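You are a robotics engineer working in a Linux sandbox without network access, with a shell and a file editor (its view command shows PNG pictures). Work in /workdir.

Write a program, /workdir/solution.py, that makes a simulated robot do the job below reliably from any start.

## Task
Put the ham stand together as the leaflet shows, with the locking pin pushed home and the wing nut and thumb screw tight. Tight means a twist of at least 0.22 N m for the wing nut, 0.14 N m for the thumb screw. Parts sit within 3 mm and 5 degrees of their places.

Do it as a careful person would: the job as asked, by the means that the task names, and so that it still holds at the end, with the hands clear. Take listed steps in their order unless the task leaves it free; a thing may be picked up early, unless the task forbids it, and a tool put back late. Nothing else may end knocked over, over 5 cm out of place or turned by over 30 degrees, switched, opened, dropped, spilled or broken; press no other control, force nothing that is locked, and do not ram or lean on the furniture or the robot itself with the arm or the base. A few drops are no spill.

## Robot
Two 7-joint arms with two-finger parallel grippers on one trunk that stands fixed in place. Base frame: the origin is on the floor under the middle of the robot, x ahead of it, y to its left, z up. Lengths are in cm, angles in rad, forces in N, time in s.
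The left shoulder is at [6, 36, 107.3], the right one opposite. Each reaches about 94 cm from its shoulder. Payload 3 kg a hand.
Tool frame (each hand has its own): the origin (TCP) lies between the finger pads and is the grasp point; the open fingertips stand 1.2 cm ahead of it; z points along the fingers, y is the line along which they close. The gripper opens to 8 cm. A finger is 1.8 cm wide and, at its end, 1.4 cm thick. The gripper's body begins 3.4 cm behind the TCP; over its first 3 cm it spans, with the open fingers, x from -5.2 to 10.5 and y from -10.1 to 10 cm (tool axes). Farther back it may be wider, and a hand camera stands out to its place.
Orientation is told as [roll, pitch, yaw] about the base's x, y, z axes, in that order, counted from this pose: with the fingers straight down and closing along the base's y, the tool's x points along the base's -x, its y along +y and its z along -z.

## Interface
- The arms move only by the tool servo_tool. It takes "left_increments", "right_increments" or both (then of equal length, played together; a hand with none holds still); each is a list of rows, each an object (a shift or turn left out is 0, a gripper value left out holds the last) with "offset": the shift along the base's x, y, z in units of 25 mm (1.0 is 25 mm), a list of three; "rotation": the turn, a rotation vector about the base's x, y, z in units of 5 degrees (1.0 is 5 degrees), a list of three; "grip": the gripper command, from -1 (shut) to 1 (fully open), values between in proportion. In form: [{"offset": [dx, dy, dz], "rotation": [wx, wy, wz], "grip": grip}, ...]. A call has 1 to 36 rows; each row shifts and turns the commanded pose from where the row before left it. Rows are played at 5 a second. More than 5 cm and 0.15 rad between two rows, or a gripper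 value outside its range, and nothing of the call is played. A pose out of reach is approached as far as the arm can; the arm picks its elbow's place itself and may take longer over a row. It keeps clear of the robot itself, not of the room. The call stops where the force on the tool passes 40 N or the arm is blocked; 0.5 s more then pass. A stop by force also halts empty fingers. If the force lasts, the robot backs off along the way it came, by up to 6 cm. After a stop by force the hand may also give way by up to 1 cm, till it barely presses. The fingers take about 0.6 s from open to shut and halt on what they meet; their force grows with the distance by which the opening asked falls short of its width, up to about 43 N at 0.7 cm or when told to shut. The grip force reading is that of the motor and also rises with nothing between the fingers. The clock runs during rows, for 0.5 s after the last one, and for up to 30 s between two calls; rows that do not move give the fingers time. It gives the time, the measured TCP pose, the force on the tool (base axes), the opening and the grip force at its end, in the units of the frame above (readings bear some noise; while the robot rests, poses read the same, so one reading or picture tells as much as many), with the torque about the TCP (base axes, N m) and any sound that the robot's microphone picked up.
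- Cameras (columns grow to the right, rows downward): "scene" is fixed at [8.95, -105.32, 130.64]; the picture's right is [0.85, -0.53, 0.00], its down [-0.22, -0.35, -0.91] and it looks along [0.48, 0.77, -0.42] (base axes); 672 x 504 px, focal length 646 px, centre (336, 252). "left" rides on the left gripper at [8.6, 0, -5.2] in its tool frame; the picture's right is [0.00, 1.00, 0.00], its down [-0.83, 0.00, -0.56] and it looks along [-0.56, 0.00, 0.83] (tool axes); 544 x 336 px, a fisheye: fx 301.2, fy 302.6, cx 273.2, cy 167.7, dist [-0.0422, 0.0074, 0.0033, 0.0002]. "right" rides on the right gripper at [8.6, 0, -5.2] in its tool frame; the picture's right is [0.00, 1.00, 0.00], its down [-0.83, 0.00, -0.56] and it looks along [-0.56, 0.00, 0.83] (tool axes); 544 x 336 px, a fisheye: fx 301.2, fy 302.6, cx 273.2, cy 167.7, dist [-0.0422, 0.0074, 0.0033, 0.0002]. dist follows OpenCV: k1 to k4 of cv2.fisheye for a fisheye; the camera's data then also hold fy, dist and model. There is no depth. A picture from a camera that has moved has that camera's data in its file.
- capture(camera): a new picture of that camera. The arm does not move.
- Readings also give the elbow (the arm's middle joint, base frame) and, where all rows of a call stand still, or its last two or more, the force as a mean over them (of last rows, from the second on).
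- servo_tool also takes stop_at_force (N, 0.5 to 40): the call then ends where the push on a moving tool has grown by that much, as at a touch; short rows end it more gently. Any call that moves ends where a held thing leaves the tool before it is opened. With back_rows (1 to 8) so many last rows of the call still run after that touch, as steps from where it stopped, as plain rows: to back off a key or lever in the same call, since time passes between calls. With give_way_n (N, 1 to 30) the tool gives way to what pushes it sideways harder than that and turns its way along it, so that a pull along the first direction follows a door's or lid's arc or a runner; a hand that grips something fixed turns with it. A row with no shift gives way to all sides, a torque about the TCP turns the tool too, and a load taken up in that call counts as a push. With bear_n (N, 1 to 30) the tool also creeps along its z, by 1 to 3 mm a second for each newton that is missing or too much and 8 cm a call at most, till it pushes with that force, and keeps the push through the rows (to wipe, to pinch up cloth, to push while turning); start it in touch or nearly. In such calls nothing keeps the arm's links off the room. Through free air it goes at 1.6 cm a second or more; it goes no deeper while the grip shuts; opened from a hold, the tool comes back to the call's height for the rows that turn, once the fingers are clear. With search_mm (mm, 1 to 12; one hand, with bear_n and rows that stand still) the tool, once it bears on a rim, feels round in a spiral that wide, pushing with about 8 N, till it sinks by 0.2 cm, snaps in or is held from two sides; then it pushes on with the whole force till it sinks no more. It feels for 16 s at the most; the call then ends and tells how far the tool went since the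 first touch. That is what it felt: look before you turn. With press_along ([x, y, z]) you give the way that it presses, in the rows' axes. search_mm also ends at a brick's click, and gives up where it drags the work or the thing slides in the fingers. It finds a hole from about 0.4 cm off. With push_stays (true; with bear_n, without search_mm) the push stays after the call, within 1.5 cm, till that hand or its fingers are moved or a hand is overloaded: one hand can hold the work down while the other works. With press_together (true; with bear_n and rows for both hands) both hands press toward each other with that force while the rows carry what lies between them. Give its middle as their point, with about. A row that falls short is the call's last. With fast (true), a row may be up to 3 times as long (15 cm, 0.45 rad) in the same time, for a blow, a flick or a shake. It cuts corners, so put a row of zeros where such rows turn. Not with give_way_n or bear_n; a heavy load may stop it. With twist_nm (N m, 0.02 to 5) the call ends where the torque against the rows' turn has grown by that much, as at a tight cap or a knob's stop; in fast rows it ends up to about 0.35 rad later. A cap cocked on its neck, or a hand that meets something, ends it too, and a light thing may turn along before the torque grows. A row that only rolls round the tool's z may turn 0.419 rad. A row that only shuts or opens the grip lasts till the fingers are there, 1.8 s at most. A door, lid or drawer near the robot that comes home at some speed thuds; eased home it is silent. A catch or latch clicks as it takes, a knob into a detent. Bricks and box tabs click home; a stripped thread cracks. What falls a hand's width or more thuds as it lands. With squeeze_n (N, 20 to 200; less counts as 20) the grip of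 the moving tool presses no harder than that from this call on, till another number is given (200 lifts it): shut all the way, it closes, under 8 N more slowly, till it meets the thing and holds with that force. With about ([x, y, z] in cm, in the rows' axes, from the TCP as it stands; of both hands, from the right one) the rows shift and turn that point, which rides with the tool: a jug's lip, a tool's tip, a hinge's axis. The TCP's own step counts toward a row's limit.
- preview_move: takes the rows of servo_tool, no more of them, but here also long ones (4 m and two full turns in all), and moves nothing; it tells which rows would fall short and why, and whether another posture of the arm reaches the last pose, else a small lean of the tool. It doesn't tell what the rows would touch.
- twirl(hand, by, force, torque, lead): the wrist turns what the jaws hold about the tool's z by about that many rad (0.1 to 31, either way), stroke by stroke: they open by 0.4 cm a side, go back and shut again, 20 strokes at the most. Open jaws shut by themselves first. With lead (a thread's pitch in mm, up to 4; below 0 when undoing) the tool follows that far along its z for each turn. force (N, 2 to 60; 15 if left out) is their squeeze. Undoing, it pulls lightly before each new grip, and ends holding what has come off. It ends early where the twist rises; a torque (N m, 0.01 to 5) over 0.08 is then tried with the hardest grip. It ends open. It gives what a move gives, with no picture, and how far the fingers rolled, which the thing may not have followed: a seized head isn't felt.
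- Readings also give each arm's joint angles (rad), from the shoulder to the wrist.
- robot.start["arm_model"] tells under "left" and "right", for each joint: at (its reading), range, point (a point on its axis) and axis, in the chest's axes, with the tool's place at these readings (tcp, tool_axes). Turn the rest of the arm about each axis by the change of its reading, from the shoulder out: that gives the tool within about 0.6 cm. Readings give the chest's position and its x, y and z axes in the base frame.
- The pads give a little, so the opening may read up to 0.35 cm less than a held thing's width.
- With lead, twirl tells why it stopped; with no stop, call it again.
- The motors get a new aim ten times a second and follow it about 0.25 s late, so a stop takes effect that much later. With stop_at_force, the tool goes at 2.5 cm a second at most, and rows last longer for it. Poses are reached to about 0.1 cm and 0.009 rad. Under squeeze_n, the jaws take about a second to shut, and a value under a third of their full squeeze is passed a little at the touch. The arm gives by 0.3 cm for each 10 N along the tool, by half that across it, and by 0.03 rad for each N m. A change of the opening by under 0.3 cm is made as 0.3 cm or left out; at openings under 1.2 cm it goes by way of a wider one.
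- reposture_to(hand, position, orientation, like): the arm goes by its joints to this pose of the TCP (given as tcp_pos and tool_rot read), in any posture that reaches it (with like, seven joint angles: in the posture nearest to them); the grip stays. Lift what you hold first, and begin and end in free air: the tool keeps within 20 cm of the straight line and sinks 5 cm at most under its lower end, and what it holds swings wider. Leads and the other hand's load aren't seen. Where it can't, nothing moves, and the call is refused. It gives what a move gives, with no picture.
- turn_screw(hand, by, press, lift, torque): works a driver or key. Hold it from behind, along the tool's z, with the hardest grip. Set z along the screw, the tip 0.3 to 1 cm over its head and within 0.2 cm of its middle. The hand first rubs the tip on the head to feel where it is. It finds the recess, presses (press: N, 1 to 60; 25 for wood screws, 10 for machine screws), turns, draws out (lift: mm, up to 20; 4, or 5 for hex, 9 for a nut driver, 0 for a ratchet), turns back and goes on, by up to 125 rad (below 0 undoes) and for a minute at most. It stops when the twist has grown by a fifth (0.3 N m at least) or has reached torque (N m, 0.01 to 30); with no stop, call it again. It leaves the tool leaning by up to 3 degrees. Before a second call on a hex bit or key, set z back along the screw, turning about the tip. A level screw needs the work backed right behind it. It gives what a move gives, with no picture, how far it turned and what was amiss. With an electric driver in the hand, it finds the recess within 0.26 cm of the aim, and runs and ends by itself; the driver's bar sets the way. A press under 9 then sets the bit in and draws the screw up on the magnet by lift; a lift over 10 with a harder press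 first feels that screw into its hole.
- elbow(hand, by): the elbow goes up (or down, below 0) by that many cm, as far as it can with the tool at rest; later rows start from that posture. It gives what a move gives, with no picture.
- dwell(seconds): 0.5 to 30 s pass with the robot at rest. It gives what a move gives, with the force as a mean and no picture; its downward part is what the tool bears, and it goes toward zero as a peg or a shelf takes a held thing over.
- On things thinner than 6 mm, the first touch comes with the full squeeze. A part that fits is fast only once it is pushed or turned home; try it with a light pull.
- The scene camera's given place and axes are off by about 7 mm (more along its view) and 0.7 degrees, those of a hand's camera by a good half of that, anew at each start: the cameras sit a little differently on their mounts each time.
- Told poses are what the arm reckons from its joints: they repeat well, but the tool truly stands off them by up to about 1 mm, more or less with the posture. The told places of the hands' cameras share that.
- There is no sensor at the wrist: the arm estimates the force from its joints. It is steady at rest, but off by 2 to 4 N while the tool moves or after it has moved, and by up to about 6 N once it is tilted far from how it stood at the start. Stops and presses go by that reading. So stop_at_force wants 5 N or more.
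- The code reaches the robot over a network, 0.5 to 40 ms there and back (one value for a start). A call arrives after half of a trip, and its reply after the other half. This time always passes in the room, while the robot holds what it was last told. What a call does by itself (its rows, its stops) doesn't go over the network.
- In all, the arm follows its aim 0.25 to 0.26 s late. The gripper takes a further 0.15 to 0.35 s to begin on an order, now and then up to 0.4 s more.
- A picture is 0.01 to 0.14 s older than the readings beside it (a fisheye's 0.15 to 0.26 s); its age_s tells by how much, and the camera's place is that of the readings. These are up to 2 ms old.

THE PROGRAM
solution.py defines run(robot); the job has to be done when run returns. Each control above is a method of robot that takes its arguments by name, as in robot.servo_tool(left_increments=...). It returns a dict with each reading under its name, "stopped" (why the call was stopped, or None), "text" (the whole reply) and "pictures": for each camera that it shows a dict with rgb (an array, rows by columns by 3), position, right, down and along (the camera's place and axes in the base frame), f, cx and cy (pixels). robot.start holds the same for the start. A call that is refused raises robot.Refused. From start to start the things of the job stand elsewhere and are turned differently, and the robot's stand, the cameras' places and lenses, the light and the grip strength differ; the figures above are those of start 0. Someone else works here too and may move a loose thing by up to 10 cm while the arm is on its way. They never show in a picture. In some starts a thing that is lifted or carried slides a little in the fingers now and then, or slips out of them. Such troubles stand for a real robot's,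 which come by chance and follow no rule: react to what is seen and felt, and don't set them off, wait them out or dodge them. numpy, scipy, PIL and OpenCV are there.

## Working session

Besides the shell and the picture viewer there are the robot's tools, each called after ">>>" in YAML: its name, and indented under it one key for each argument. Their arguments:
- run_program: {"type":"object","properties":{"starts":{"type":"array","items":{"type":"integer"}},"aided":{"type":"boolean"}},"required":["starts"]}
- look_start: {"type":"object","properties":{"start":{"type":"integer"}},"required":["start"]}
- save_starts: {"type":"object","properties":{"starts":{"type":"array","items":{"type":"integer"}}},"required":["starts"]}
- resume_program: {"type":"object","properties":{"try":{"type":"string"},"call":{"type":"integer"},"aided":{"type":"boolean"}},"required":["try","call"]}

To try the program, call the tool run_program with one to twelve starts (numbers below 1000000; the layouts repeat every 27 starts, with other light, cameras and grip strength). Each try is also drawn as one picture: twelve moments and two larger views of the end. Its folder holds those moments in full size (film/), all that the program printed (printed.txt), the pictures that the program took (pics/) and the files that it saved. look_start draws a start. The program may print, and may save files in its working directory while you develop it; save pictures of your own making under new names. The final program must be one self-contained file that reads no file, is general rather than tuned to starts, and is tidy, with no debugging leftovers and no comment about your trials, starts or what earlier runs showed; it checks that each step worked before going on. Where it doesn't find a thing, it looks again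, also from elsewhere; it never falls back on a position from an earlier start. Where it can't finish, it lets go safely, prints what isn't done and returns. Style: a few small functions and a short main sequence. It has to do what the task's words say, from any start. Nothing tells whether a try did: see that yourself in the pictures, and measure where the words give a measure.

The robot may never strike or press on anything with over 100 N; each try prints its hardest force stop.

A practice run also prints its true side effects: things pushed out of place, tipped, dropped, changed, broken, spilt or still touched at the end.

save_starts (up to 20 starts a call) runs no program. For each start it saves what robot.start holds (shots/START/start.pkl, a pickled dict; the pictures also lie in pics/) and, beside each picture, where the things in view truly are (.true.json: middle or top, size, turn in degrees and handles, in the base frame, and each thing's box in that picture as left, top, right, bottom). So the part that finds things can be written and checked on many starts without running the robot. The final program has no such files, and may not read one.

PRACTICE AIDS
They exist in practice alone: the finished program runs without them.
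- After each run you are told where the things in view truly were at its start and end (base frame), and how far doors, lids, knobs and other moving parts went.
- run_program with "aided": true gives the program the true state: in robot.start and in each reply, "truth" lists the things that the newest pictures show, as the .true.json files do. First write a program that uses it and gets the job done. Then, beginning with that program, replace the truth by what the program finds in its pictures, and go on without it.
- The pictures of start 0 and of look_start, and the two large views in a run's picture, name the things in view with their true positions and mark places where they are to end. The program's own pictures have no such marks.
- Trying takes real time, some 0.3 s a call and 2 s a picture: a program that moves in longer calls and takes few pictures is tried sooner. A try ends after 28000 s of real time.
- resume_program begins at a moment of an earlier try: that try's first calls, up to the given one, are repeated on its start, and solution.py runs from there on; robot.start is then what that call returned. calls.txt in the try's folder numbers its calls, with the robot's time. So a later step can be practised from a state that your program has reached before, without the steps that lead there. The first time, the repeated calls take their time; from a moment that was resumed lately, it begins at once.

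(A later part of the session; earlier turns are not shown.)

```bash
cd /workdir; cat src/c_arm.py src/d_see.py
```

```text
# ---------------------------------------------------------------- the arms

MARGIN = 1.6


class Trouble(Exception):
    """A step did not work."""


class Thing:
    """A shape and where it is."""

    def __init__(self, name, shape, at):
        self.name, self.shape, self.pose = name, shape, at

    @property
    def middle(self):
        return carry(self.pose, self.shape.middle)


def clearance(points, things, radii=0., far=3.):
    """For each set of points, or of balls, how far it stays from the things; no more than far is told."""
    flat, radii = points.reshape(-1, 3), np.broadcast_to(radii, points.shape[:-1]).ravel()
    least, low, high = np.full(len(flat), far), points.min(-2), points.max(-2)
    reach = far + radii.max()
    for thing in things:
        corners = carry(thing.pose, thing.shape.corners)
        lo, hi = corners.min(0) - reach, corners.max(0) + reach
        near = np.flatnonzero(np.repeat(((high > lo) & (low < hi)).all(-1), points.shape[-2]))
        near = near[((flat[near] > lo) & (flat[near] < hi)).all(1)]
        if len(near):
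            least[near] = np.minimum(least[near], thing.shape.depth(carry(inv(thing.pose), flat[near])) - radii[near])
    return least.reshape(points.shape[:-1]).min(-1)


class Chain:
    """The kinematics of one arm, for many postures at once."""
    RADII = np.array([6.5, 5.5, 5.5, 6.5, 6.2, 6.5, 6.8, 6.8, 8.5])

    def __init__(self, start, side):
        model, chest = start['arm_model'][side], pose(start['chest position'], np.transpose(start['chest axes']))
        self.at, (self.low, self.high) = np.array(model['at']), np.transpose(model['range'])
        self.points, self.axes = carry(chest, model['point']), unit(np.array(model['axis']) @ chest[:3, :3].T)
        self.tool, self.mirror = read_pose(start, side), np.sign(self.axes[0, 2])
        self.low, self.high = self.low + (.2, .1, 1.5, .55, .9, .9, .12), self.high - (.2, .1, 1.5, .15, .9, .15, .12)

    def forward(self, q):
        """The tool's poses, and a point and the axis of each joint."""
        frame, points, axes = np.tile(np.eye(4), (len(q), 1, 1)), [], []
        for point, axis, angle in zip(self.points, self.axes, (q - self.at).T[..., None, None]):
            points.append(carry(frame, point[None])[:, 0])
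            axes.append(frame[:, :3, :3] @ axis)
            spin = np.zeros((4, 4))
            spin[:3] = np.c_[np.cross(np.eye(3), axis), np.cross(point, axis)]
            frame = frame @ (np.eye(4) + np.sin(angle) * spin + (1 - np.cos(angle)) * (spin @ spin))
        return frame @ self.tool, np.stack(points, 1), np.stack(axes, 1)

    def seed(self, tools):
        """Elbow-up postures that point the arm at the tools and roll the hand like them."""
        way = tools[:, :3, 3] - 20 * tools[:, :3, 2] - self.points[0]
        q = np.tile([0, .4, 0, 1.7, 0, 1.5, 0], (len(tools), 1))
        q[:, 0] = np.arctan2(way[:, 1], way[:, 0]) * self.mirror
        now, _, axes = self.forward(q)
        spin = tools[:, :3, :3] @ np.swapaxes(now[:, :3, :3], 1, 2)
        sine = (axes[:, 6] * np.cross(np.swapaxes(now[:, :3, :3], 1, 2), np.swapaxes(tools[:, :3, :3], 1, 2)).sum(1)).sum(1)
        cosine = np.trace(spin, axis1=1, axis2=2) - (now[:, :3, 2] * tools[:, :3, 2]).sum(1)
        middle = (self.low[6] + self.high[6]) / 2
        q[:, 6] = (np.arctan2(sine, cosine) - middle + np.pi) % (2 * np.pi) + middle - np.pi
        return q

    def solve(self, tools, q=None, pull=.1, rounds=16):
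        """Postures that come nearest to the tool poses, and the strain in each: infinite where it falls short."""
        q = self.seed(tools) if q is None else np.array(np.broadcast_to(q, (len(tools), 7)))
        for left in range(rounds, -1, -1):
            now, points, axes = self.forward(q)
            miss = np.c_[(tools - now)[:, :3, 3] / 30, np.cross(now[:, :3, :3], tools[:, :3, :3], axis=1).sum(2) / 2]
            if left:
                rates = np.concatenate([np.cross(axes, now[:, None, :3, 3] - points) / 30, axes], 2)
                ease = -pull * (left > 4) * q * (0, 0, 1, 0, .5, 0, 0)
                wanted = miss - (ease[:, None] @ rates)[:, 0]
                rates = rates * np.where((q <= self.low) | (q >= self.high), .1 if left % 4 else 1, 1)[..., None]
                step = ease + (rates @ np.linalg.solve(np.swapaxes(rates, 1, 2) @ rates + .003 * np.eye(6), wanted[..., None]))[..., 0]
                q = (q + step / np.maximum(1, abs(step).max(1, keepdims=True) / .4)).clip(self.low, self.high)
        room = np.minimum(q - self.low, self.high - q)
        strain = ((1 - room / .4).clip(0) ** 2).sum(1) + .3 * (q[:, 2] ** 2 + q[:, 4] ** 2)
        facing = (now[:, :3, :3] * tools[:, :3, :3]).sum((1, 2)) > 2
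        return q, np.where((np.linalg.norm(miss, axis=1) < .003) & facing, strain, np.inf)

    def balls(self, q):
        """Where the balls lie that enclose the wrist and the forearm."""
        tool, points, axes = self.forward(q)
        forearm = [points[:, 5] + self.mirror * (inward * axes[:, 5] - back * axes[:, 4])
                   for back, inward in ((0, 0), (0, 7.5), (9, 6.5), (19, 2), (28, 0))]
        return np.stack([tool[:, :3, 3] - back * tool[:, :3, 2] for back in (14, 19, 25)] + forearm + [points[:, 3]], 1)


def read_pose(reply, side):
    return pose(reply[side + '_tcp_pos'], Rotation.from_euler('xyz', reply[side + '_tool_rot']).as_matrix()) @ turn(Y, 180)


class Arm:
    """One arm: its latest readings, what it holds, and its moves."""

    def __init__(self, robot, side):
        self.robot, self.side, self.chain = robot, side, Chain(robot.start, side)
        self.held = self.hold = None
        self.note(robot.start)
        lens = robot.start['pictures'][side]
        self.mount = inv(self.tool) @ pose(lens['position'], Rotation.from_matrix(np.c_[lens['right'], lens['down'], lens['along']]).as_matrix())

    def note(self, reply):
        side = self.side
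        self.tool, self.joints = read_pose(reply, side), np.array(reply[side + '_joint angles'])
        self.width, self.force = reply[side + '_grip_width'], np.array(reply[side + '_contact_force'])
        if self.held:
            self.held.pose = self.tool @ self.hold
        return reply

    def play(self, rows, **options):
        return self.note(self.robot.servo_tool(**{self.side + '_increments': rows}, **options))

    def follow(self, poses, **options):
        """Takes the tool through poses that lie a row apart.  Tells why it was stopped, if it was."""
        for first in range(0, len(poses), 36):
            piece = list(poses[first:first + 36])
            steps = [gap(a, b) for a, b in zip([self.tool if first == 0 else poses[first - 1]] + piece, piece)]
            stopped = self.play([dict(offset=list(s[:3] / 2.5), rotation=list(np.degrees(s[3:]) / 5)) for s in steps], **options)['stopped']
            if stopped:
                return stopped

    def move(self, to, step=2., **options):
        """A straight move."""
        return self.follow(between([self.tool, to], step), **options)

    def grip(self, width, **options):
        self.play([dict(grip=float(np.clip(width / 4 - 1, -1, 1))), {}], **options)

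    def body(self):
        """This arm as a thing in the other one's way."""
        balls = carry(inv(self.tool), self.chain.balls(self.joints[None])[0])
        cube = lathe((.5, -1), (1.05, -.45), (1.05, .45), (.5, 1), n=8)
        bodies = HAND + [carry(finger, body) for finger in fingers(self.width) for body in FINGER]
        return Thing(self.side + ' arm', Solid(bodies + [at + r * cube for at, r in zip(balls, self.chain.RADII)]), self.tool)

    def room(self, q, things, tools=None, width=None):
        """The clearance of the arm, and of what it holds, in each of these postures."""
        points = hand_points(self.width if width is None else width)
        if self.held:
            points = np.vstack([points, carry(self.hold, self.held.shape.skin)])
        tools = self.chain.forward(q)[0] if tools is None else tools
        return np.minimum(clearance(carry(tools, points), things), clearance(self.chain.balls(q), things, self.chain.RADII))

    def route(self, to, end, things):
        """The shortest clear chain of straight joint moves to a posture, by way of postures round both ends."""
        scattered = np.random.default_rng(0).normal((-.5, 0, 1), 1, (60, 3)) * np.linspace(1.5, 9, 60)[:, None]
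        offsets = np.vstack([np.outer((3, 6, 10, 15, 22, 30), Z), scattered])
        nodes = np.vstack([self.chain.solve(np.array([shift(*offset) @ at for offset in offsets]), q)[0]
                           for at, q in ((self.tool, self.joints), (to, end))])
        nodes = np.vstack([self.joints, end, nodes[self.room(nodes, things) > MARGIN]])
        rooms = self.room(nodes, things)
        rooms[:2] -= .1 + abs(rooms[:2]) / 2
        lengths = np.linalg.norm((nodes[:, None] - nodes) * (1, 1, .7, .7, .4, .4, .2), axis=2) + .1

        @functools.cache
        def clear(a, b):
            way = abs(nodes[b] - nodes[a]).max()
            share = np.linspace(0, 1, int(way / .03) + 3)
            needed = np.minimum(np.minimum(rooms[a] + 3 * way * share, rooms[b] + 3 * way * (1 - share)), MARGIN - .1)
            q = nodes[a] + share[:, None] * (nodes[b] - nodes[a])
            return all((self.room(q[k::3], things) >= needed[k::3]).all() for k in (1, 0, 2))

        for _ in range(600):
            before, path = dijkstra(lengths, indices=0, return_predecessors=True)[1], [1]
            if before[1] < 0:
                break
            while path[0]:
                path.insert(0, before[path[0]])
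            edges = sorted(zip(path, path[1:]), key=lambda edge: rooms[list(edge)].min())
            blocked = next((edge for edge in edges if not clear(*edge)), None)
            if not blocked:
                return nodes[path]
            lengths[blocked] = 0
        raise Trouble('the %s arm finds no free way' % self.side)

    def travel(self, to, things):
        """Goes to a pose round whatever is in the way."""
        for _ in range(3):
            (end,), (strain,) = self.chain.solve(to[None])
            if np.isinf(strain):
                raise Trouble('the %s arm cannot reach' % self.side)
            corners, poses = self.route(to, end, things), [self.tool]
            for a, b in zip(corners, corners[1:]):
                tools = self.chain.forward(np.linspace(a, b, 30))[0]
                errors = np.linspace(gap(tools[0], poses[-1]), gap(tools[-1], to) * (b == end).all(), 30)
                poses += between([nudge(*pair) for pair in zip(tools, errors)], 3.)
            stopped = self.follow(poses[1:])
            if stopped:
                raise Trouble(stopped)
            distance, angle = apart(self.tool, to)
            if distance < .4 and angle < 2:
                return
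        raise Trouble('the %s arm falls short' % self.side)


def between(poses, step):
    """Poses along a path, at most step cm and 7 degrees apart and closer at its ends; the first is left out."""
    steps = np.array([gap(a, b) for a, b in zip(poses, poses[1:])])
    along = np.r_[0, np.cumsum(np.maximum(np.linalg.norm(steps[:, :3], axis=1) / step, np.linalg.norm(steps[:, 3:], axis=1) / .12) + 1e-6)]
    for count in itertools.count(max(1, int(along[-1]))):
        pace = np.minimum(np.minimum(np.arange(count) + 1, count - np.arange(count)) * max(.3, .6 / step), 1)
        if pace.sum() >= along[-1]:
            break
    places = np.interp(np.cumsum(pace) / pace.sum() * along[-1], along, np.arange(len(poses)))
    return [nudge(poses[k], steps[k] * (place - k)) for place in places for k in [min(int(place), len(steps) - 1)]]


# ---------------------------------------------------------------- seeing

FINGER_SOLID = Solid(FINGER)


class View:
    """A picture from a hand's camera, taken at rest."""

    def __init__(self, arm):
        arm.note(arm.robot.dwell(seconds=.5))
        self.lens = arm.robot.capture(camera=arm.side)['pictures'][arm.side]
        self.arm, self.tool, self.error = arm, arm.tool, np.zeros(6)
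        self.blinds = [Thing('finger', FINGER_SOLID, arm.tool @ finger) for finger in fingers(arm.width)]
        self.image = cv2.GaussianBlur(255 * (self.lens['rgb'].astype(np.float32) / 255) ** 1.5, (0, 0), .7)
        self.size = np.array(self.image.shape[1::-1])

    @property
    def camera(self):
        return nudge(self.tool @ self.arm.mount, self.error)

    def pixels(self, points):
        lens, camera = self.lens, self.camera
        q = (points - camera[:3, 3]) @ camera[:3, :3]
        r = np.hypot(q[..., 0], q[..., 1]) + 1e-9
        angle = np.arctan2(r, q[..., 2])
        bent = angle * np.polyval([*lens['dist'][::-1], 1], np.minimum(angle, 1.3) ** 2) / r
        return q[..., :2] * bent[..., None] * (lens['f'], lens['fy']) + (lens['cx'], lens['cy'])

    def colours(self, pixels):
        pixels = pixels.astype(np.float32)
        return cv2.remap(self.image, pixels[..., 0], pixels[..., 1], cv2.INTER_LINEAR, borderMode=cv2.BORDER_REPLICATE)

    def sees(self, points, others):
        """Which of the points are in the picture and not hidden."""
        eye, pixels = self.camera[:3, 3], self.pixels(points)
        seen = ((pixels > 4) & (pixels < self.size - 5)).all(1)
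        for other in list(others) + self.blinds:
            rays, to = unit(points - eye), other.middle - eye
            near = np.flatnonzero(seen & (np.linalg.norm(np.cross(rays, to), axis=1) < other.shape.radius))
            if len(near):
                back = inv(other.pose)
                seen[near] = ~other.shape.hides(carry(back, points[near]), carry(back, eye))
        return seen

    def outline(self, thing, others):
        """The visible points of a thing's edges, their pixels, the edges' normals there and their lengths."""
        rows = thing.shape.outline(carry(inv(thing.pose), self.camera[:3, 3]))
        rows = rows[self.sees(carry(thing.pose, rows[:, :3]), [other for other in others if other is not thing])]
        points = carry(thing.pose, rows[:, :3])
        pixels = self.pixels(points)
        along = (self.pixels(points + .01 * rows[:, 3:6] @ thing.pose[:3, :3].T) - pixels) * 100
        return points, pixels, unit(along)[:, ::-1] * (1, -1), np.linalg.norm(along, axis=1) * rows[:, 12]

    def offsets(self, pixels, normals, reach):
        """How far along each normal the picture has its edge, and how clear that is, from 0 to 1."""
        steps = np.arange(-reach - 1, reach + 1.01, .5)
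        lines = pixels[:, None] + steps[:, None] * normals[:, None]
        profile = np.mean([self.colours(lines + k * normals[:, None, ::-1] * (1, -1)) for k in (-1, 0, 1)], 0)
        slope = np.linalg.norm(profile[:, 2:] - profile[:, :-2], axis=2) / (2 * np.sqrt(profile.mean((1, 2)) + 8))[:, None]
        peak = (slope[:, 1:-1] >= slope[:, :-2]) & (slope[:, 1:-1] > slope[:, 2:])
        merit = peak * np.sqrt(slope[:, 1:-1]) * np.exp(-(steps[2:-2] / reach) ** 2)
        row, best = np.arange(len(pixels)), merit.argmax(1)
        a, b, c = (slope[row, best + k] for k in range(3))
        offset = steps[best + 2] + (.25 * (a - c) / np.minimum(a - 2 * b + c, -1e-6)).clip(-.5, .5)
        return offset, (merit[row, best] > 0) * (b > .12) * b / (b + .4)


def spread(shifts, turns, frame=np.eye(4)):
    """How far a pose may be off: cm along the axes of a frame and degrees about them."""
    return np.kron(np.eye(2), frame[:3, :3]) * np.r_[np.broadcast_to(shifts, 3), np.radians(np.broadcast_to(turns, 3))]


def fit(loose, views, others, reaches=(5, 3, 2, 1.5), calibrate=False):
    """Moves things, given with their spreads, until their edges lie on those in the pictures.

    The cameras' mounts are fitted too if asked.  Tells for each thing how well it agrees, from 0 to 1.
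    """
    arms = list(dict.fromkeys(view.arm for view in views)) if calibrate else []
    spreads = dict(loose) | {view: spread(.04, .05) for view in views[len(views) == 1:]} | {arm: spread(.5, .6) for arm in arms}
    columns = {key: slice(6 * k, 6 * k + 6) for k, key in enumerate(spreads)}
    x = np.zeros(6 * len(spreads))
    for reach in reaches:
        parts = []
        for view, (k, thing) in itertools.product(views, enumerate(loose)):
            points, pixels, normals, lengths = view.outline(thing, others)
            if len(points):
                pull = np.stack([((view.pixels(points + .01 * e) - pixels) * normals).sum(1) * 100 for e in np.eye(3)], 1)
                rates = np.zeros((len(points), len(x)))
                about_eye = -np.c_[pull, np.cross(points - view.camera[:3, 3], pull)]
                for key, rate in ((thing, np.c_[pull, np.cross(points - thing.middle, pull)]), (view, about_eye),
                                  (view.arm, about_eye @ np.kron(np.eye(2), view.tool[:3, :3]))):
                    if key in spreads:
                        rates[:, columns[key]] = rate @ spreads[key]
                parts.append((rates, *view.offsets(pixels, normals, reach), np.minimum(lengths / 4, 1), np.full(len(points), k)))
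        if not parts:
            return np.zeros(len(loose))
        rates, offsets, clear, lengths, owners = map(np.concatenate, zip(*parts))
        step = np.zeros(len(x))
        for _ in range(6):
            weights = clear * lengths / (1 + ((offsets - rates @ step) / (reach / 3)) ** 2) ** 2
            step = np.linalg.solve(rates.T @ (rates * weights[:, None]) + np.eye(len(x)), rates.T @ (weights * offsets) - x)
        x += step
        for key in spreads:
            change = spreads[key] @ step[columns[key]]
            if key in loose:
                key.pose = nudge(key.pose @ shift(*key.shape.middle), change) @ shift(*-key.shape.middle)
            elif key in arms:
                key.mount = nudge(key.mount, change)
            else:
                key.error = key.error + change
    for view in views:
        view.error = np.zeros(6)
    hits = clear * lengths * np.exp(-(offsets - rates @ step) ** 2)
    return np.bincount(owners, hits, len(loose)) / (np.bincount(owners, lengths, len(loose)) + 5)
```

```bash
cd /workdir; cat src/e_plan.py src/f_job.py; cat exp.py
```

```text
# ---------------------------------------------------------------- planning

Stop = collections.namedtuple('Stop', 'pose way cost')
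Leg = collections.namedtuple('Leg', 'cost arm grasp source target')
NO_LEG = Leg(np.inf, None, None, None, None)
BACK = 4.
LIFT = 3.5 * Z


def tool_costs(arm, tools, widths, way, things):
    """The cost of bringing the open hand to each pose from behind, and of drawing it away along the way."""
    costs, least = np.full(len(tools), np.inf), np.ones(len(tools))
    good = np.flatnonzero(tools[:, 2, 2] < .1)
    if len(good):
        good = good[clearance(carry(tools[good], np.vstack(HAND)), things, far=.5) > .08]
    q = np.zeros((len(tools), 7))
    if len(good):
        q[good], costs[good] = arm.chain.solve(tools[good])
    for moved in (tools, tools @ shift(z=-BACK), shift(*way) @ tools, tools @ shift(z=-BACK / 3), shift(*way / 3) @ tools):
        for width in set(widths[np.isfinite(costs)]):
            good = np.flatnonzero(np.isfinite(costs) & (widths == width))
            there, strain = arm.chain.solve(moved[good], q[good], pull=0, rounds=4)
            room = np.minimum(clearance(carry(moved[good], hand_points(width + SLACK)), things, far=.6),
                              clearance(arm.chain.balls(there), things, arm.chain.RADII, far=.6))
            least[good] = np.minimum(least[good], room)
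            costs[good] = np.where(room > .08, np.maximum(costs[good], strain), np.inf)
    good = np.flatnonzero(np.isfinite(costs))
    if len(good):
        costs[good] += 3 * (clearance(carry(shift(z=5) @ tools[good] @ shift(z=-BACK), HAND_SKIN), things, far=1.) < 1)
    return costs + 1.5 * (1 + tools[:, 2, 2]) + 2 * (1 - least / .6)


def visit(arm, kind, stop, grasps, things):
    """What it costs an arm to hold a part at a stop by each grasp, and the best of the like poses of the part."""
    likes = stop.pose @ kind.turns
    tools = (likes @ np.array([grasp.tool for grasp in grasps])[:, None]).reshape(-1, 4, 4)
    widths = np.repeat([grasp.width for grasp in grasps], kind.fold)
    costs = tool_costs(arm, tools, widths, stop.way, things).reshape(-1, kind.fold)
    return costs.min(1) + [grasp.cost for grasp in grasps], likes[costs.argmin(1)]


def plan(arms, kind, source, target, waysides, things, fit_for_target):
    """The first carry of the cheapest chain found that takes a part from source to target by wayside stops."""
    tables = collections.defaultdict(lambda: np.full(len(kind.grasps), np.nan))
    everything = np.arange(len(kind.grasps))
    final = np.flatnonzero([fit_for_target(grasp) for grasp in kind.grasps])

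    def costs(arm, stop, which):
        table = tables[arm, id(stop)]
        new = which[np.isnan(table[which])]
        if len(new):
            table[new] = visit(arm, kind, stop, [kind.grasps[k] for k in new], things)[0]
        return table[which]

    def carry_by(arm, a, b):
        which = final if b is target else everything
        which = which[np.isfinite(costs(arm, b if b is target else a, which))]
        if not len(which):
            return NO_LEG
        total = costs(arm, a, which) + costs(arm, b, which) + b.cost
        return Leg(total.min(), arm, kind.grasps[which[total.argmin()]], a, b)

    def leg(a, b):
        return min((carry_by(arm, a, b) for arm in arms), key=lambda option: option.cost)

    first = leg(source, target)
    best, ahead, behind = first.cost, [], []
    for count, stop in enumerate(waysides):
        if best < 6 + count / 6:
            break
        ahead.append(leg(source, stop))
        behind.append(leg(stop, target))
        if ahead[-1].cost + behind[-1].cost < best:
            best, first = ahead[-1].cost + behind[-1].cost, ahead[-1]
    if best < np.inf:
        return first
    ahead, behind = (sorted((a for a in legs if a.cost < np.inf), key=lambda a: a.cost) for legs in (ahead, behind))
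    for a, b in sorted(itertools.product(ahead, behind), key=lambda pair: pair[0].cost + pair[1].cost):
        if leg(a.target, b.source).cost < np.inf:
            return a
    raise Trouble('no way to grasp it and carry it there')


def waysides(kind, rests, tops, things):
    """Free places on level tops where a part can be put down for a new grasp; the handiest first."""
    stops = []
    for top, spots in tops:
        for spot, rest in itertools.product(spots, rests):
            for yaw in range(0, 360 // kind.fold if rest[2, 2] > .99 else 360, 30):
                at = top.pose @ shift(*spot) @ turn(Z, yaw) @ rest
                points = carry(at, kind.skin)
                feet = carry(inv(top.pose), points[points[:, 2] < points[:, 2].min() + .1]) - spot
                borne = feet[top.shape.depth(feet + spot - .2 * Z) < 0]
                steady = len(borne) == len(feet) or len(borne) > 2 and (borne.min(0)[:2] < -1.2).all() and (borne.max(0)[:2] > 1.2).all()
                if steady and clearance(points[None] + .7 * Z, things)[0] > .6:
                    stops.append(Stop(at, LIFT, 2 + np.hypot(at[0, 3] - 55, at[1, 3]) / 20))
    return sorted(stops, key=lambda stop: stop.cost)


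# ---------------------------------------------------------------- the work

TABLE = 80.
DOWN = turn(Y, 180)
SQUEEZE = 40


def on_top(thing, cm=.3, degrees=3.):
    return spread((cm, cm, .05), (.3, .3, degrees))


def in_hand(arm, loose=1.):
    return spread((.15 * loose, .03, .1 * loose), (.5, 3 * loose, 1), arm.tool)


class Bench:
    """The two arms and all that is known to stand before them."""

    def __init__(self, robot):
        self.arms = [Arm(robot, side) for side in ('left', 'right')]
        self.things, self.done = {}, []

    def other(self, arm):
        return self.arms[arm is self.arms[0]]

    def fences(self, part=None):
        """The table, and the room to keep out of behind and beside the board and the base."""
        board, back = self.things['board'].pose, 14.7
        if part:
            back = max(back, carry(inv(board) @ part.pose, part.shape.corners)[:, 1].max() + 1.5)
        return [Thing('fence', Solid([body]), board) for body in (
            box(-80, 120, -15, 80, -10, 0), box(-60, 100, back, 80, 0, 6.6), box(-60, 100, 40, 80, 0, 50),
            box(-60, -24, -12, 80, 0, 21), box(65, 120, -12, 80, 0, 28))]

    def obstacles(self, arm=None, part=None):
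        """All that is in an arm's way, but for the part it works on."""
        things = [thing for thing in self.things.values() if thing is not part and not (arm and thing is arm.held)]
        return things + self.fences(part or arm and arm.held) + ([self.other(arm).body()] if arm else [])

    def travel(self, arm, to):
        arm.travel(to, self.obstacles(arm))

    def park(self, arm):
        rest = shift(40, -45 * arm.chain.mirror, 114) @ DOWN
        if apart(arm.tool, rest)[0] > 2:
            self.travel(arm, rest)

    def measure(self, loose, views, **options):
        """Fits things to pictures; what a hand holds is known anew by that."""
        scores = fit(loose, views, self.things.values(), **options)
        for arm in self.arms:
            if arm.held in loose:
                arm.hold = inv(arm.tool) @ arm.held.pose
        return scores

    def look(self, arm, point, distance, unlike=()):
        """Takes a picture of a point from a free place, turned unlike some earlier pictures."""
        turns = np.array([turn(Z, yaw) @ turn(Y, -pitch) @ DOWN for yaw in range(0, 360, 20) for pitch in (-30, -15, 0, 15, 30)])
        tools = np.array([shift(*point - carry(at @ arm.mount, (0, -.1 * distance, distance))) @ at for at in turns])
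        q, costs = arm.chain.solve(tools)
        things = self.obstacles(arm)
        eyes = (tools @ arm.mount)[:, :3, 3]
        costs += .3 * abs(q - arm.joints).sum(1) + 3 * (1 - unit(eyes - point)[:, 2])
        for view in unlike:
            costs += 3 * np.exp(-(np.array([apart(view.tool, at)[1] for at in tools]) / 50) ** 2)
        costs[arm.room(q, things, tools) < 1.5] = np.inf
        for k in np.argsort(costs)[:np.isfinite(costs).sum()]:
            if not any(thing.shape.hides(carry(inv(thing.pose), [point + 3 * unit(eyes[k] - point)]), carry(inv(thing.pose), eyes[k]))[0]
                       for thing in things):
                arm.travel(tools[k], things)
                return View(arm)
        raise Trouble('the %s arm finds no place to look from' % arm.side)


def opening(arm, tool, width, things):
    """The widest useful opening of the jaws that is clear at a tool pose."""
    for slack in (2., 1.4):
        if width + slack <= 8 and clearance(carry(tool, hand_points(width + slack))[None], things)[0] > .3:
            return width + slack
    return min(8, width + SLACK)


def pick(bench, leg, part):
    """Takes a part by the grasp of a leg and lifts it."""
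    arm, grasp = leg.arm, leg.grasp
    bench.park(bench.other(arm))
    things = bench.obstacles(arm, part)
    part.pose = visit(arm, part.shape, leg.source, [grasp], things)[1][0]
    arm.grip(opening(arm, part.pose @ grasp.tool, grasp.width, things + [part]))
    arm.travel(part.pose @ grasp.tool @ shift(z=-grasp.back), bench.obstacles(arm, part) + [part])
    before = part.pose
    score = bench.measure({part: on_top(part)}, [View(arm)], reaches=(8, 5, 3, 2, 1.5))
    print(' pick', part.name, arm.side, score.round(2), gap(before, part.pose).round(2))
    if score[0] < .18:
        raise Trouble('the %s is not where it was' % part.name)
    arm.move(part.pose @ grasp.tool @ shift(z=-grasp.back))
    arm.move(part.pose @ grasp.tool @ shift(z=-2), step=.7)
    stopped = arm.move(part.pose @ grasp.tool, step=.5, stop_at_force=10)
    arm.grip(0, squeeze_n=SQUEEZE)
    if abs(arm.width + .08 - grasp.width) > .25:
        print(' width', arm.width, stopped)
        arm.grip(grasp.width + SLACK)
        arm.move(arm.tool @ shift(z=-BACK))
        raise Trouble('the jaws missed the ' + part.name)
    arm.held, arm.hold = part, inv(arm.tool) @ part.pose
    arm.hold[1, 3] -= (arm.hold @ grasp.tool)[1, 3]
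    stopped = arm.move(shift(*LIFT) @ arm.tool, step=.7)
    before = arm.hold
    score = bench.measure({part: in_hand(arm)}, [View(arm)], reaches=(8, 5, 3, 2, 1.5))
    print(' held', stopped, arm.width, score.round(2), gap(before, arm.hold).round(3))


def release(bench, arm):
    """Opens the jaws and draws the hand back."""
    part = arm.held
    arm.held = None
    arm.grip(opening(arm, arm.tool, arm.width + .1, bench.obstacles(arm)))
    points = carry(inv(arm.tool) @ part.pose, part.shape.skin)
    arm.move(arm.tool @ shift(z=min(-3.5, points[abs(points[:, 0]) < 2.2, 2].min() - 2.5)), step=1)


def put_down(bench, leg):
    """Stands the held part at a wayside stop."""
    arm, part = leg.arm, leg.arm.held
    to = visit(arm, part.shape, leg.target, [leg.grasp], bench.obstacles(arm))[1][0]
    bench.travel(arm, shift(*LIFT) @ to @ inv(arm.hold))
    before = arm.hold
    score = bench.measure({part: in_hand(arm)}, [View(arm)])
    print(' down', score.round(2), gap(before, arm.hold).round(3))
    arm.move(shift(z=.5) @ to @ inv(arm.hold))
    stopped = arm.move(shift(z=-.1) @ to @ inv(arm.hold), step=.15, stop_at_force=6)
    print(' stood', stopped, gap(to, part.pose).round(2), arm.force)
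    release(bench, arm)
    part.pose = to


def hover(bench, leg, receiver, over=.5):
    """Brings the held part over its place, and tells that place."""
    arm, part = leg.arm, leg.arm.held
    place = inv(receiver.pose) @ visit(arm, part.shape, leg.target, [leg.grasp], bench.obstacles(arm))[1][0]
    bench.travel(arm, shift(*leg.target.way) @ receiver.pose @ place @ inv(arm.hold))
    for _ in range(2):
        before = arm.hold, receiver.pose
        loose = on_top(receiver, .2, 1) if receiver.name == 'base' else spread((.2, .2, .1), .7)
        scores = bench.measure({part: in_hand(arm, .5), receiver: loose}, [View(arm)])
        print(' hover', scores.round(2), gap(before[0], arm.hold).round(3), gap(before[1], receiver.pose).round(3))
        arm.move(receiver.pose @ place @ shift(z=part.shape.stroke + over) @ inv(arm.hold), step=.5)
    return receiver.pose @ place
from harness import *
def calibrate(bench):
    T=bench.things; views=[]
    for arm,names in zip(bench.arms,(('board',)*4,('base',)*4)):
        arm.grip(8); bench.park(bench.other(arm)); mine=[]
        for n in names: mine.append(bench.look(arm,carry(T[n].pose,(0,0,2)),27,mine))
        views+=mine
    before=[a.mount for a in bench.arms]; b0=T['base'].pose
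    sc=bench.measure({T[n]:spread((.5,.5,.02),(.05,.05,2)) for n in('base','board')},views,reaches=(14,10,7,5,3,2,1.5,1.5),calibrate=True)
    print('cal',sc,[gap(m,a.mount) for m,a in zip(before,bench.arms)],gap(b0,T['base'].pose))
def stops(bench,part,things):
    kind=part.shape; T=bench.things
    rests=[r for r in kind.rests if r[2,2]>.99 and kind is not PIN or kind in(UPRIGHT,NUT,SCREW,PIN) and abs(r[2,0])<.05 and r[2,2]>-.9]
    tops=[(T['board'],[(x,y,1.4) for x in(-14,-7,0,7,14) for y in(-11,-4,3)]),(T['base'],[(x,y,2.78) for x in(-8,0,8) for y in(-5.8,5.8)]+[(0,0,2.48),(8,0,2.78),(-18,5.5,2.78),(-18,-5.5,2.78)])]
    return waysides(kind,rests,tops,things)
def bring(bench,name,over=.5):
    CUR['tag']=name
    kind,on,place=LEAFLET[name]; part=bench.things[name]; G=bench.things[on].pose@place
    if kind is NUT: G=G@turn(Z,90)
    target=Stop(G,G[:3,2]*(kind.stroke+1.2),0)
    while True:
        things=bench.obstacles(None,part)
        leg=plan(bench.arms,kind,Stop(part.pose,LIFT,0),target,stops(bench,part,things),things,lambda g: True)
        pick(bench,leg,part)
        if leg.target is target: break
        put_down(bench,leg)
    return leg.arm,hover(bench,leg,bench.things[on],over)
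def simple(bench,name):
    arm,goal=bring(bench,name); part=arm.held
    st=arm.move(goal@shift(z=-.1)@inv(arm.hold),step=.3,stop_at_force=7)
    print(' seat',name,st,gap(goal,part.pose),arm.force)
    View(arm); release(bench,arm)
    part.pose=goal; sc=bench.measure({part:spread(.2,2)},[View(arm)]); print(' after',sc,gap(goal,part.pose)); snap(arm.robot,bench,name)
def rel(goal,part): g=inv(goal)@part.pose; return np.r_[g[:3,3],np.degrees(gap(np.eye(4),g)[3:])].round(2)
def settle(arm,to):
    for _ in range(5):
        arm.move(to,step=.4)
        if np.linalg.norm((inv(to)@arm.tool)[:3,3])<.045: break
def feel(arm,goal,n=8,mm=3,**k):
    arm.play([{}]*2,bear_n=n,search_mm=mm,press_along=list(-goal[:3,2]),**k)
def seat(bench,arm,goal,deep=.25):
    part=arm.held; at=lambda z:goal@shift(z=z)@inv(arm.hold)
    settle(arm,at(part.shape.stroke+.2)); print(' over',rel(goal,part),arm.force)
    st=arm.move(at(-.1),step=.2,stop_at_force=6); print(' seat',bool(st),rel(goal,part),arm.force)
    if rel(goal,part)[2]>part.shape.stroke-deep:
        feel(arm,goal); print(' felt',rel(goal,part),arm.force)
    View(arm)
def done(bench,arm,goal):
    part=arm.held; part.pose=goal; release(bench,arm)
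    sc=bench.measure({part:spread(.2,2)},[View(arm)]); print(' after',part.name,sc,rel(goal,part)); snap(arm.robot,bench,part.name)
def simple(bench,name):
    arm,goal=bring(bench,name); seat(bench,arm,goal); done(bench,arm,goal)
def hold_down(bench,arm,n=25):
    up=bench.things['upright']; things=bench.obstacles(arm,up)
    gs=[g for g in UPRIGHT.grasps if g.tool[2,3]>18 and g.tool[0,3]<2]
    costs=visit(arm,UPRIGHT,Stop(up.pose,LIFT,0),gs,things)[0]; g=gs[costs.argmin()]; print(' hold',costs.min(),g.tool[:3,2])
    arm.grip(5); arm.travel(up.pose@g.tool@shift(z=-g.back),things+[up])
    b=up.pose; print(bench.measure({up:spread((.2,.2,.05),.7)},[View(arm)]),gap(b,up.pose))
    arm.move(up.pose@g.tool@shift(z=-g.back)); arm.move(up.pose@g.tool,step=.6); arm.grip(0,squeeze_n=60)
    f=arm.force; a=arm.tool; arm.play([{}]*10,bear_n=n,press_along=[0,0,-1],push_stays=True); print(' pressed',arm.width,f,arm.force,gap(a,arm.tool))
def truth(robot,name): return [(t['centre'],t['yaw'],t['tilt']) for k,t in robot.truth.items() if k[0]==name]
def roll(arm,deg,**k):
    n=int(abs(deg)/12)+1; r=arm.play([dict(rotation=list(arm.tool[:3,2]*deg/n/5))]*n,**k); return r
def turner(bench,axis,yaws,half,part):
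    best=[]
    for arm in bench.arms:
        for yaw in yaws:
            tools=np.array([axis@turn(Z,yaw+a)@DOWN for a in (half,0,-half)]); q,c=arm.chain.solve(tools[1:2]); q,c=arm.chain.solve(tools,q[0],pull=0)
            best.append((c.max(),arm.side,yaw,arm))
    best.sort(key=lambda b:b[:3]); print([b[:3] for b in best[:3]]); return best[0][3],best[0][2]
```

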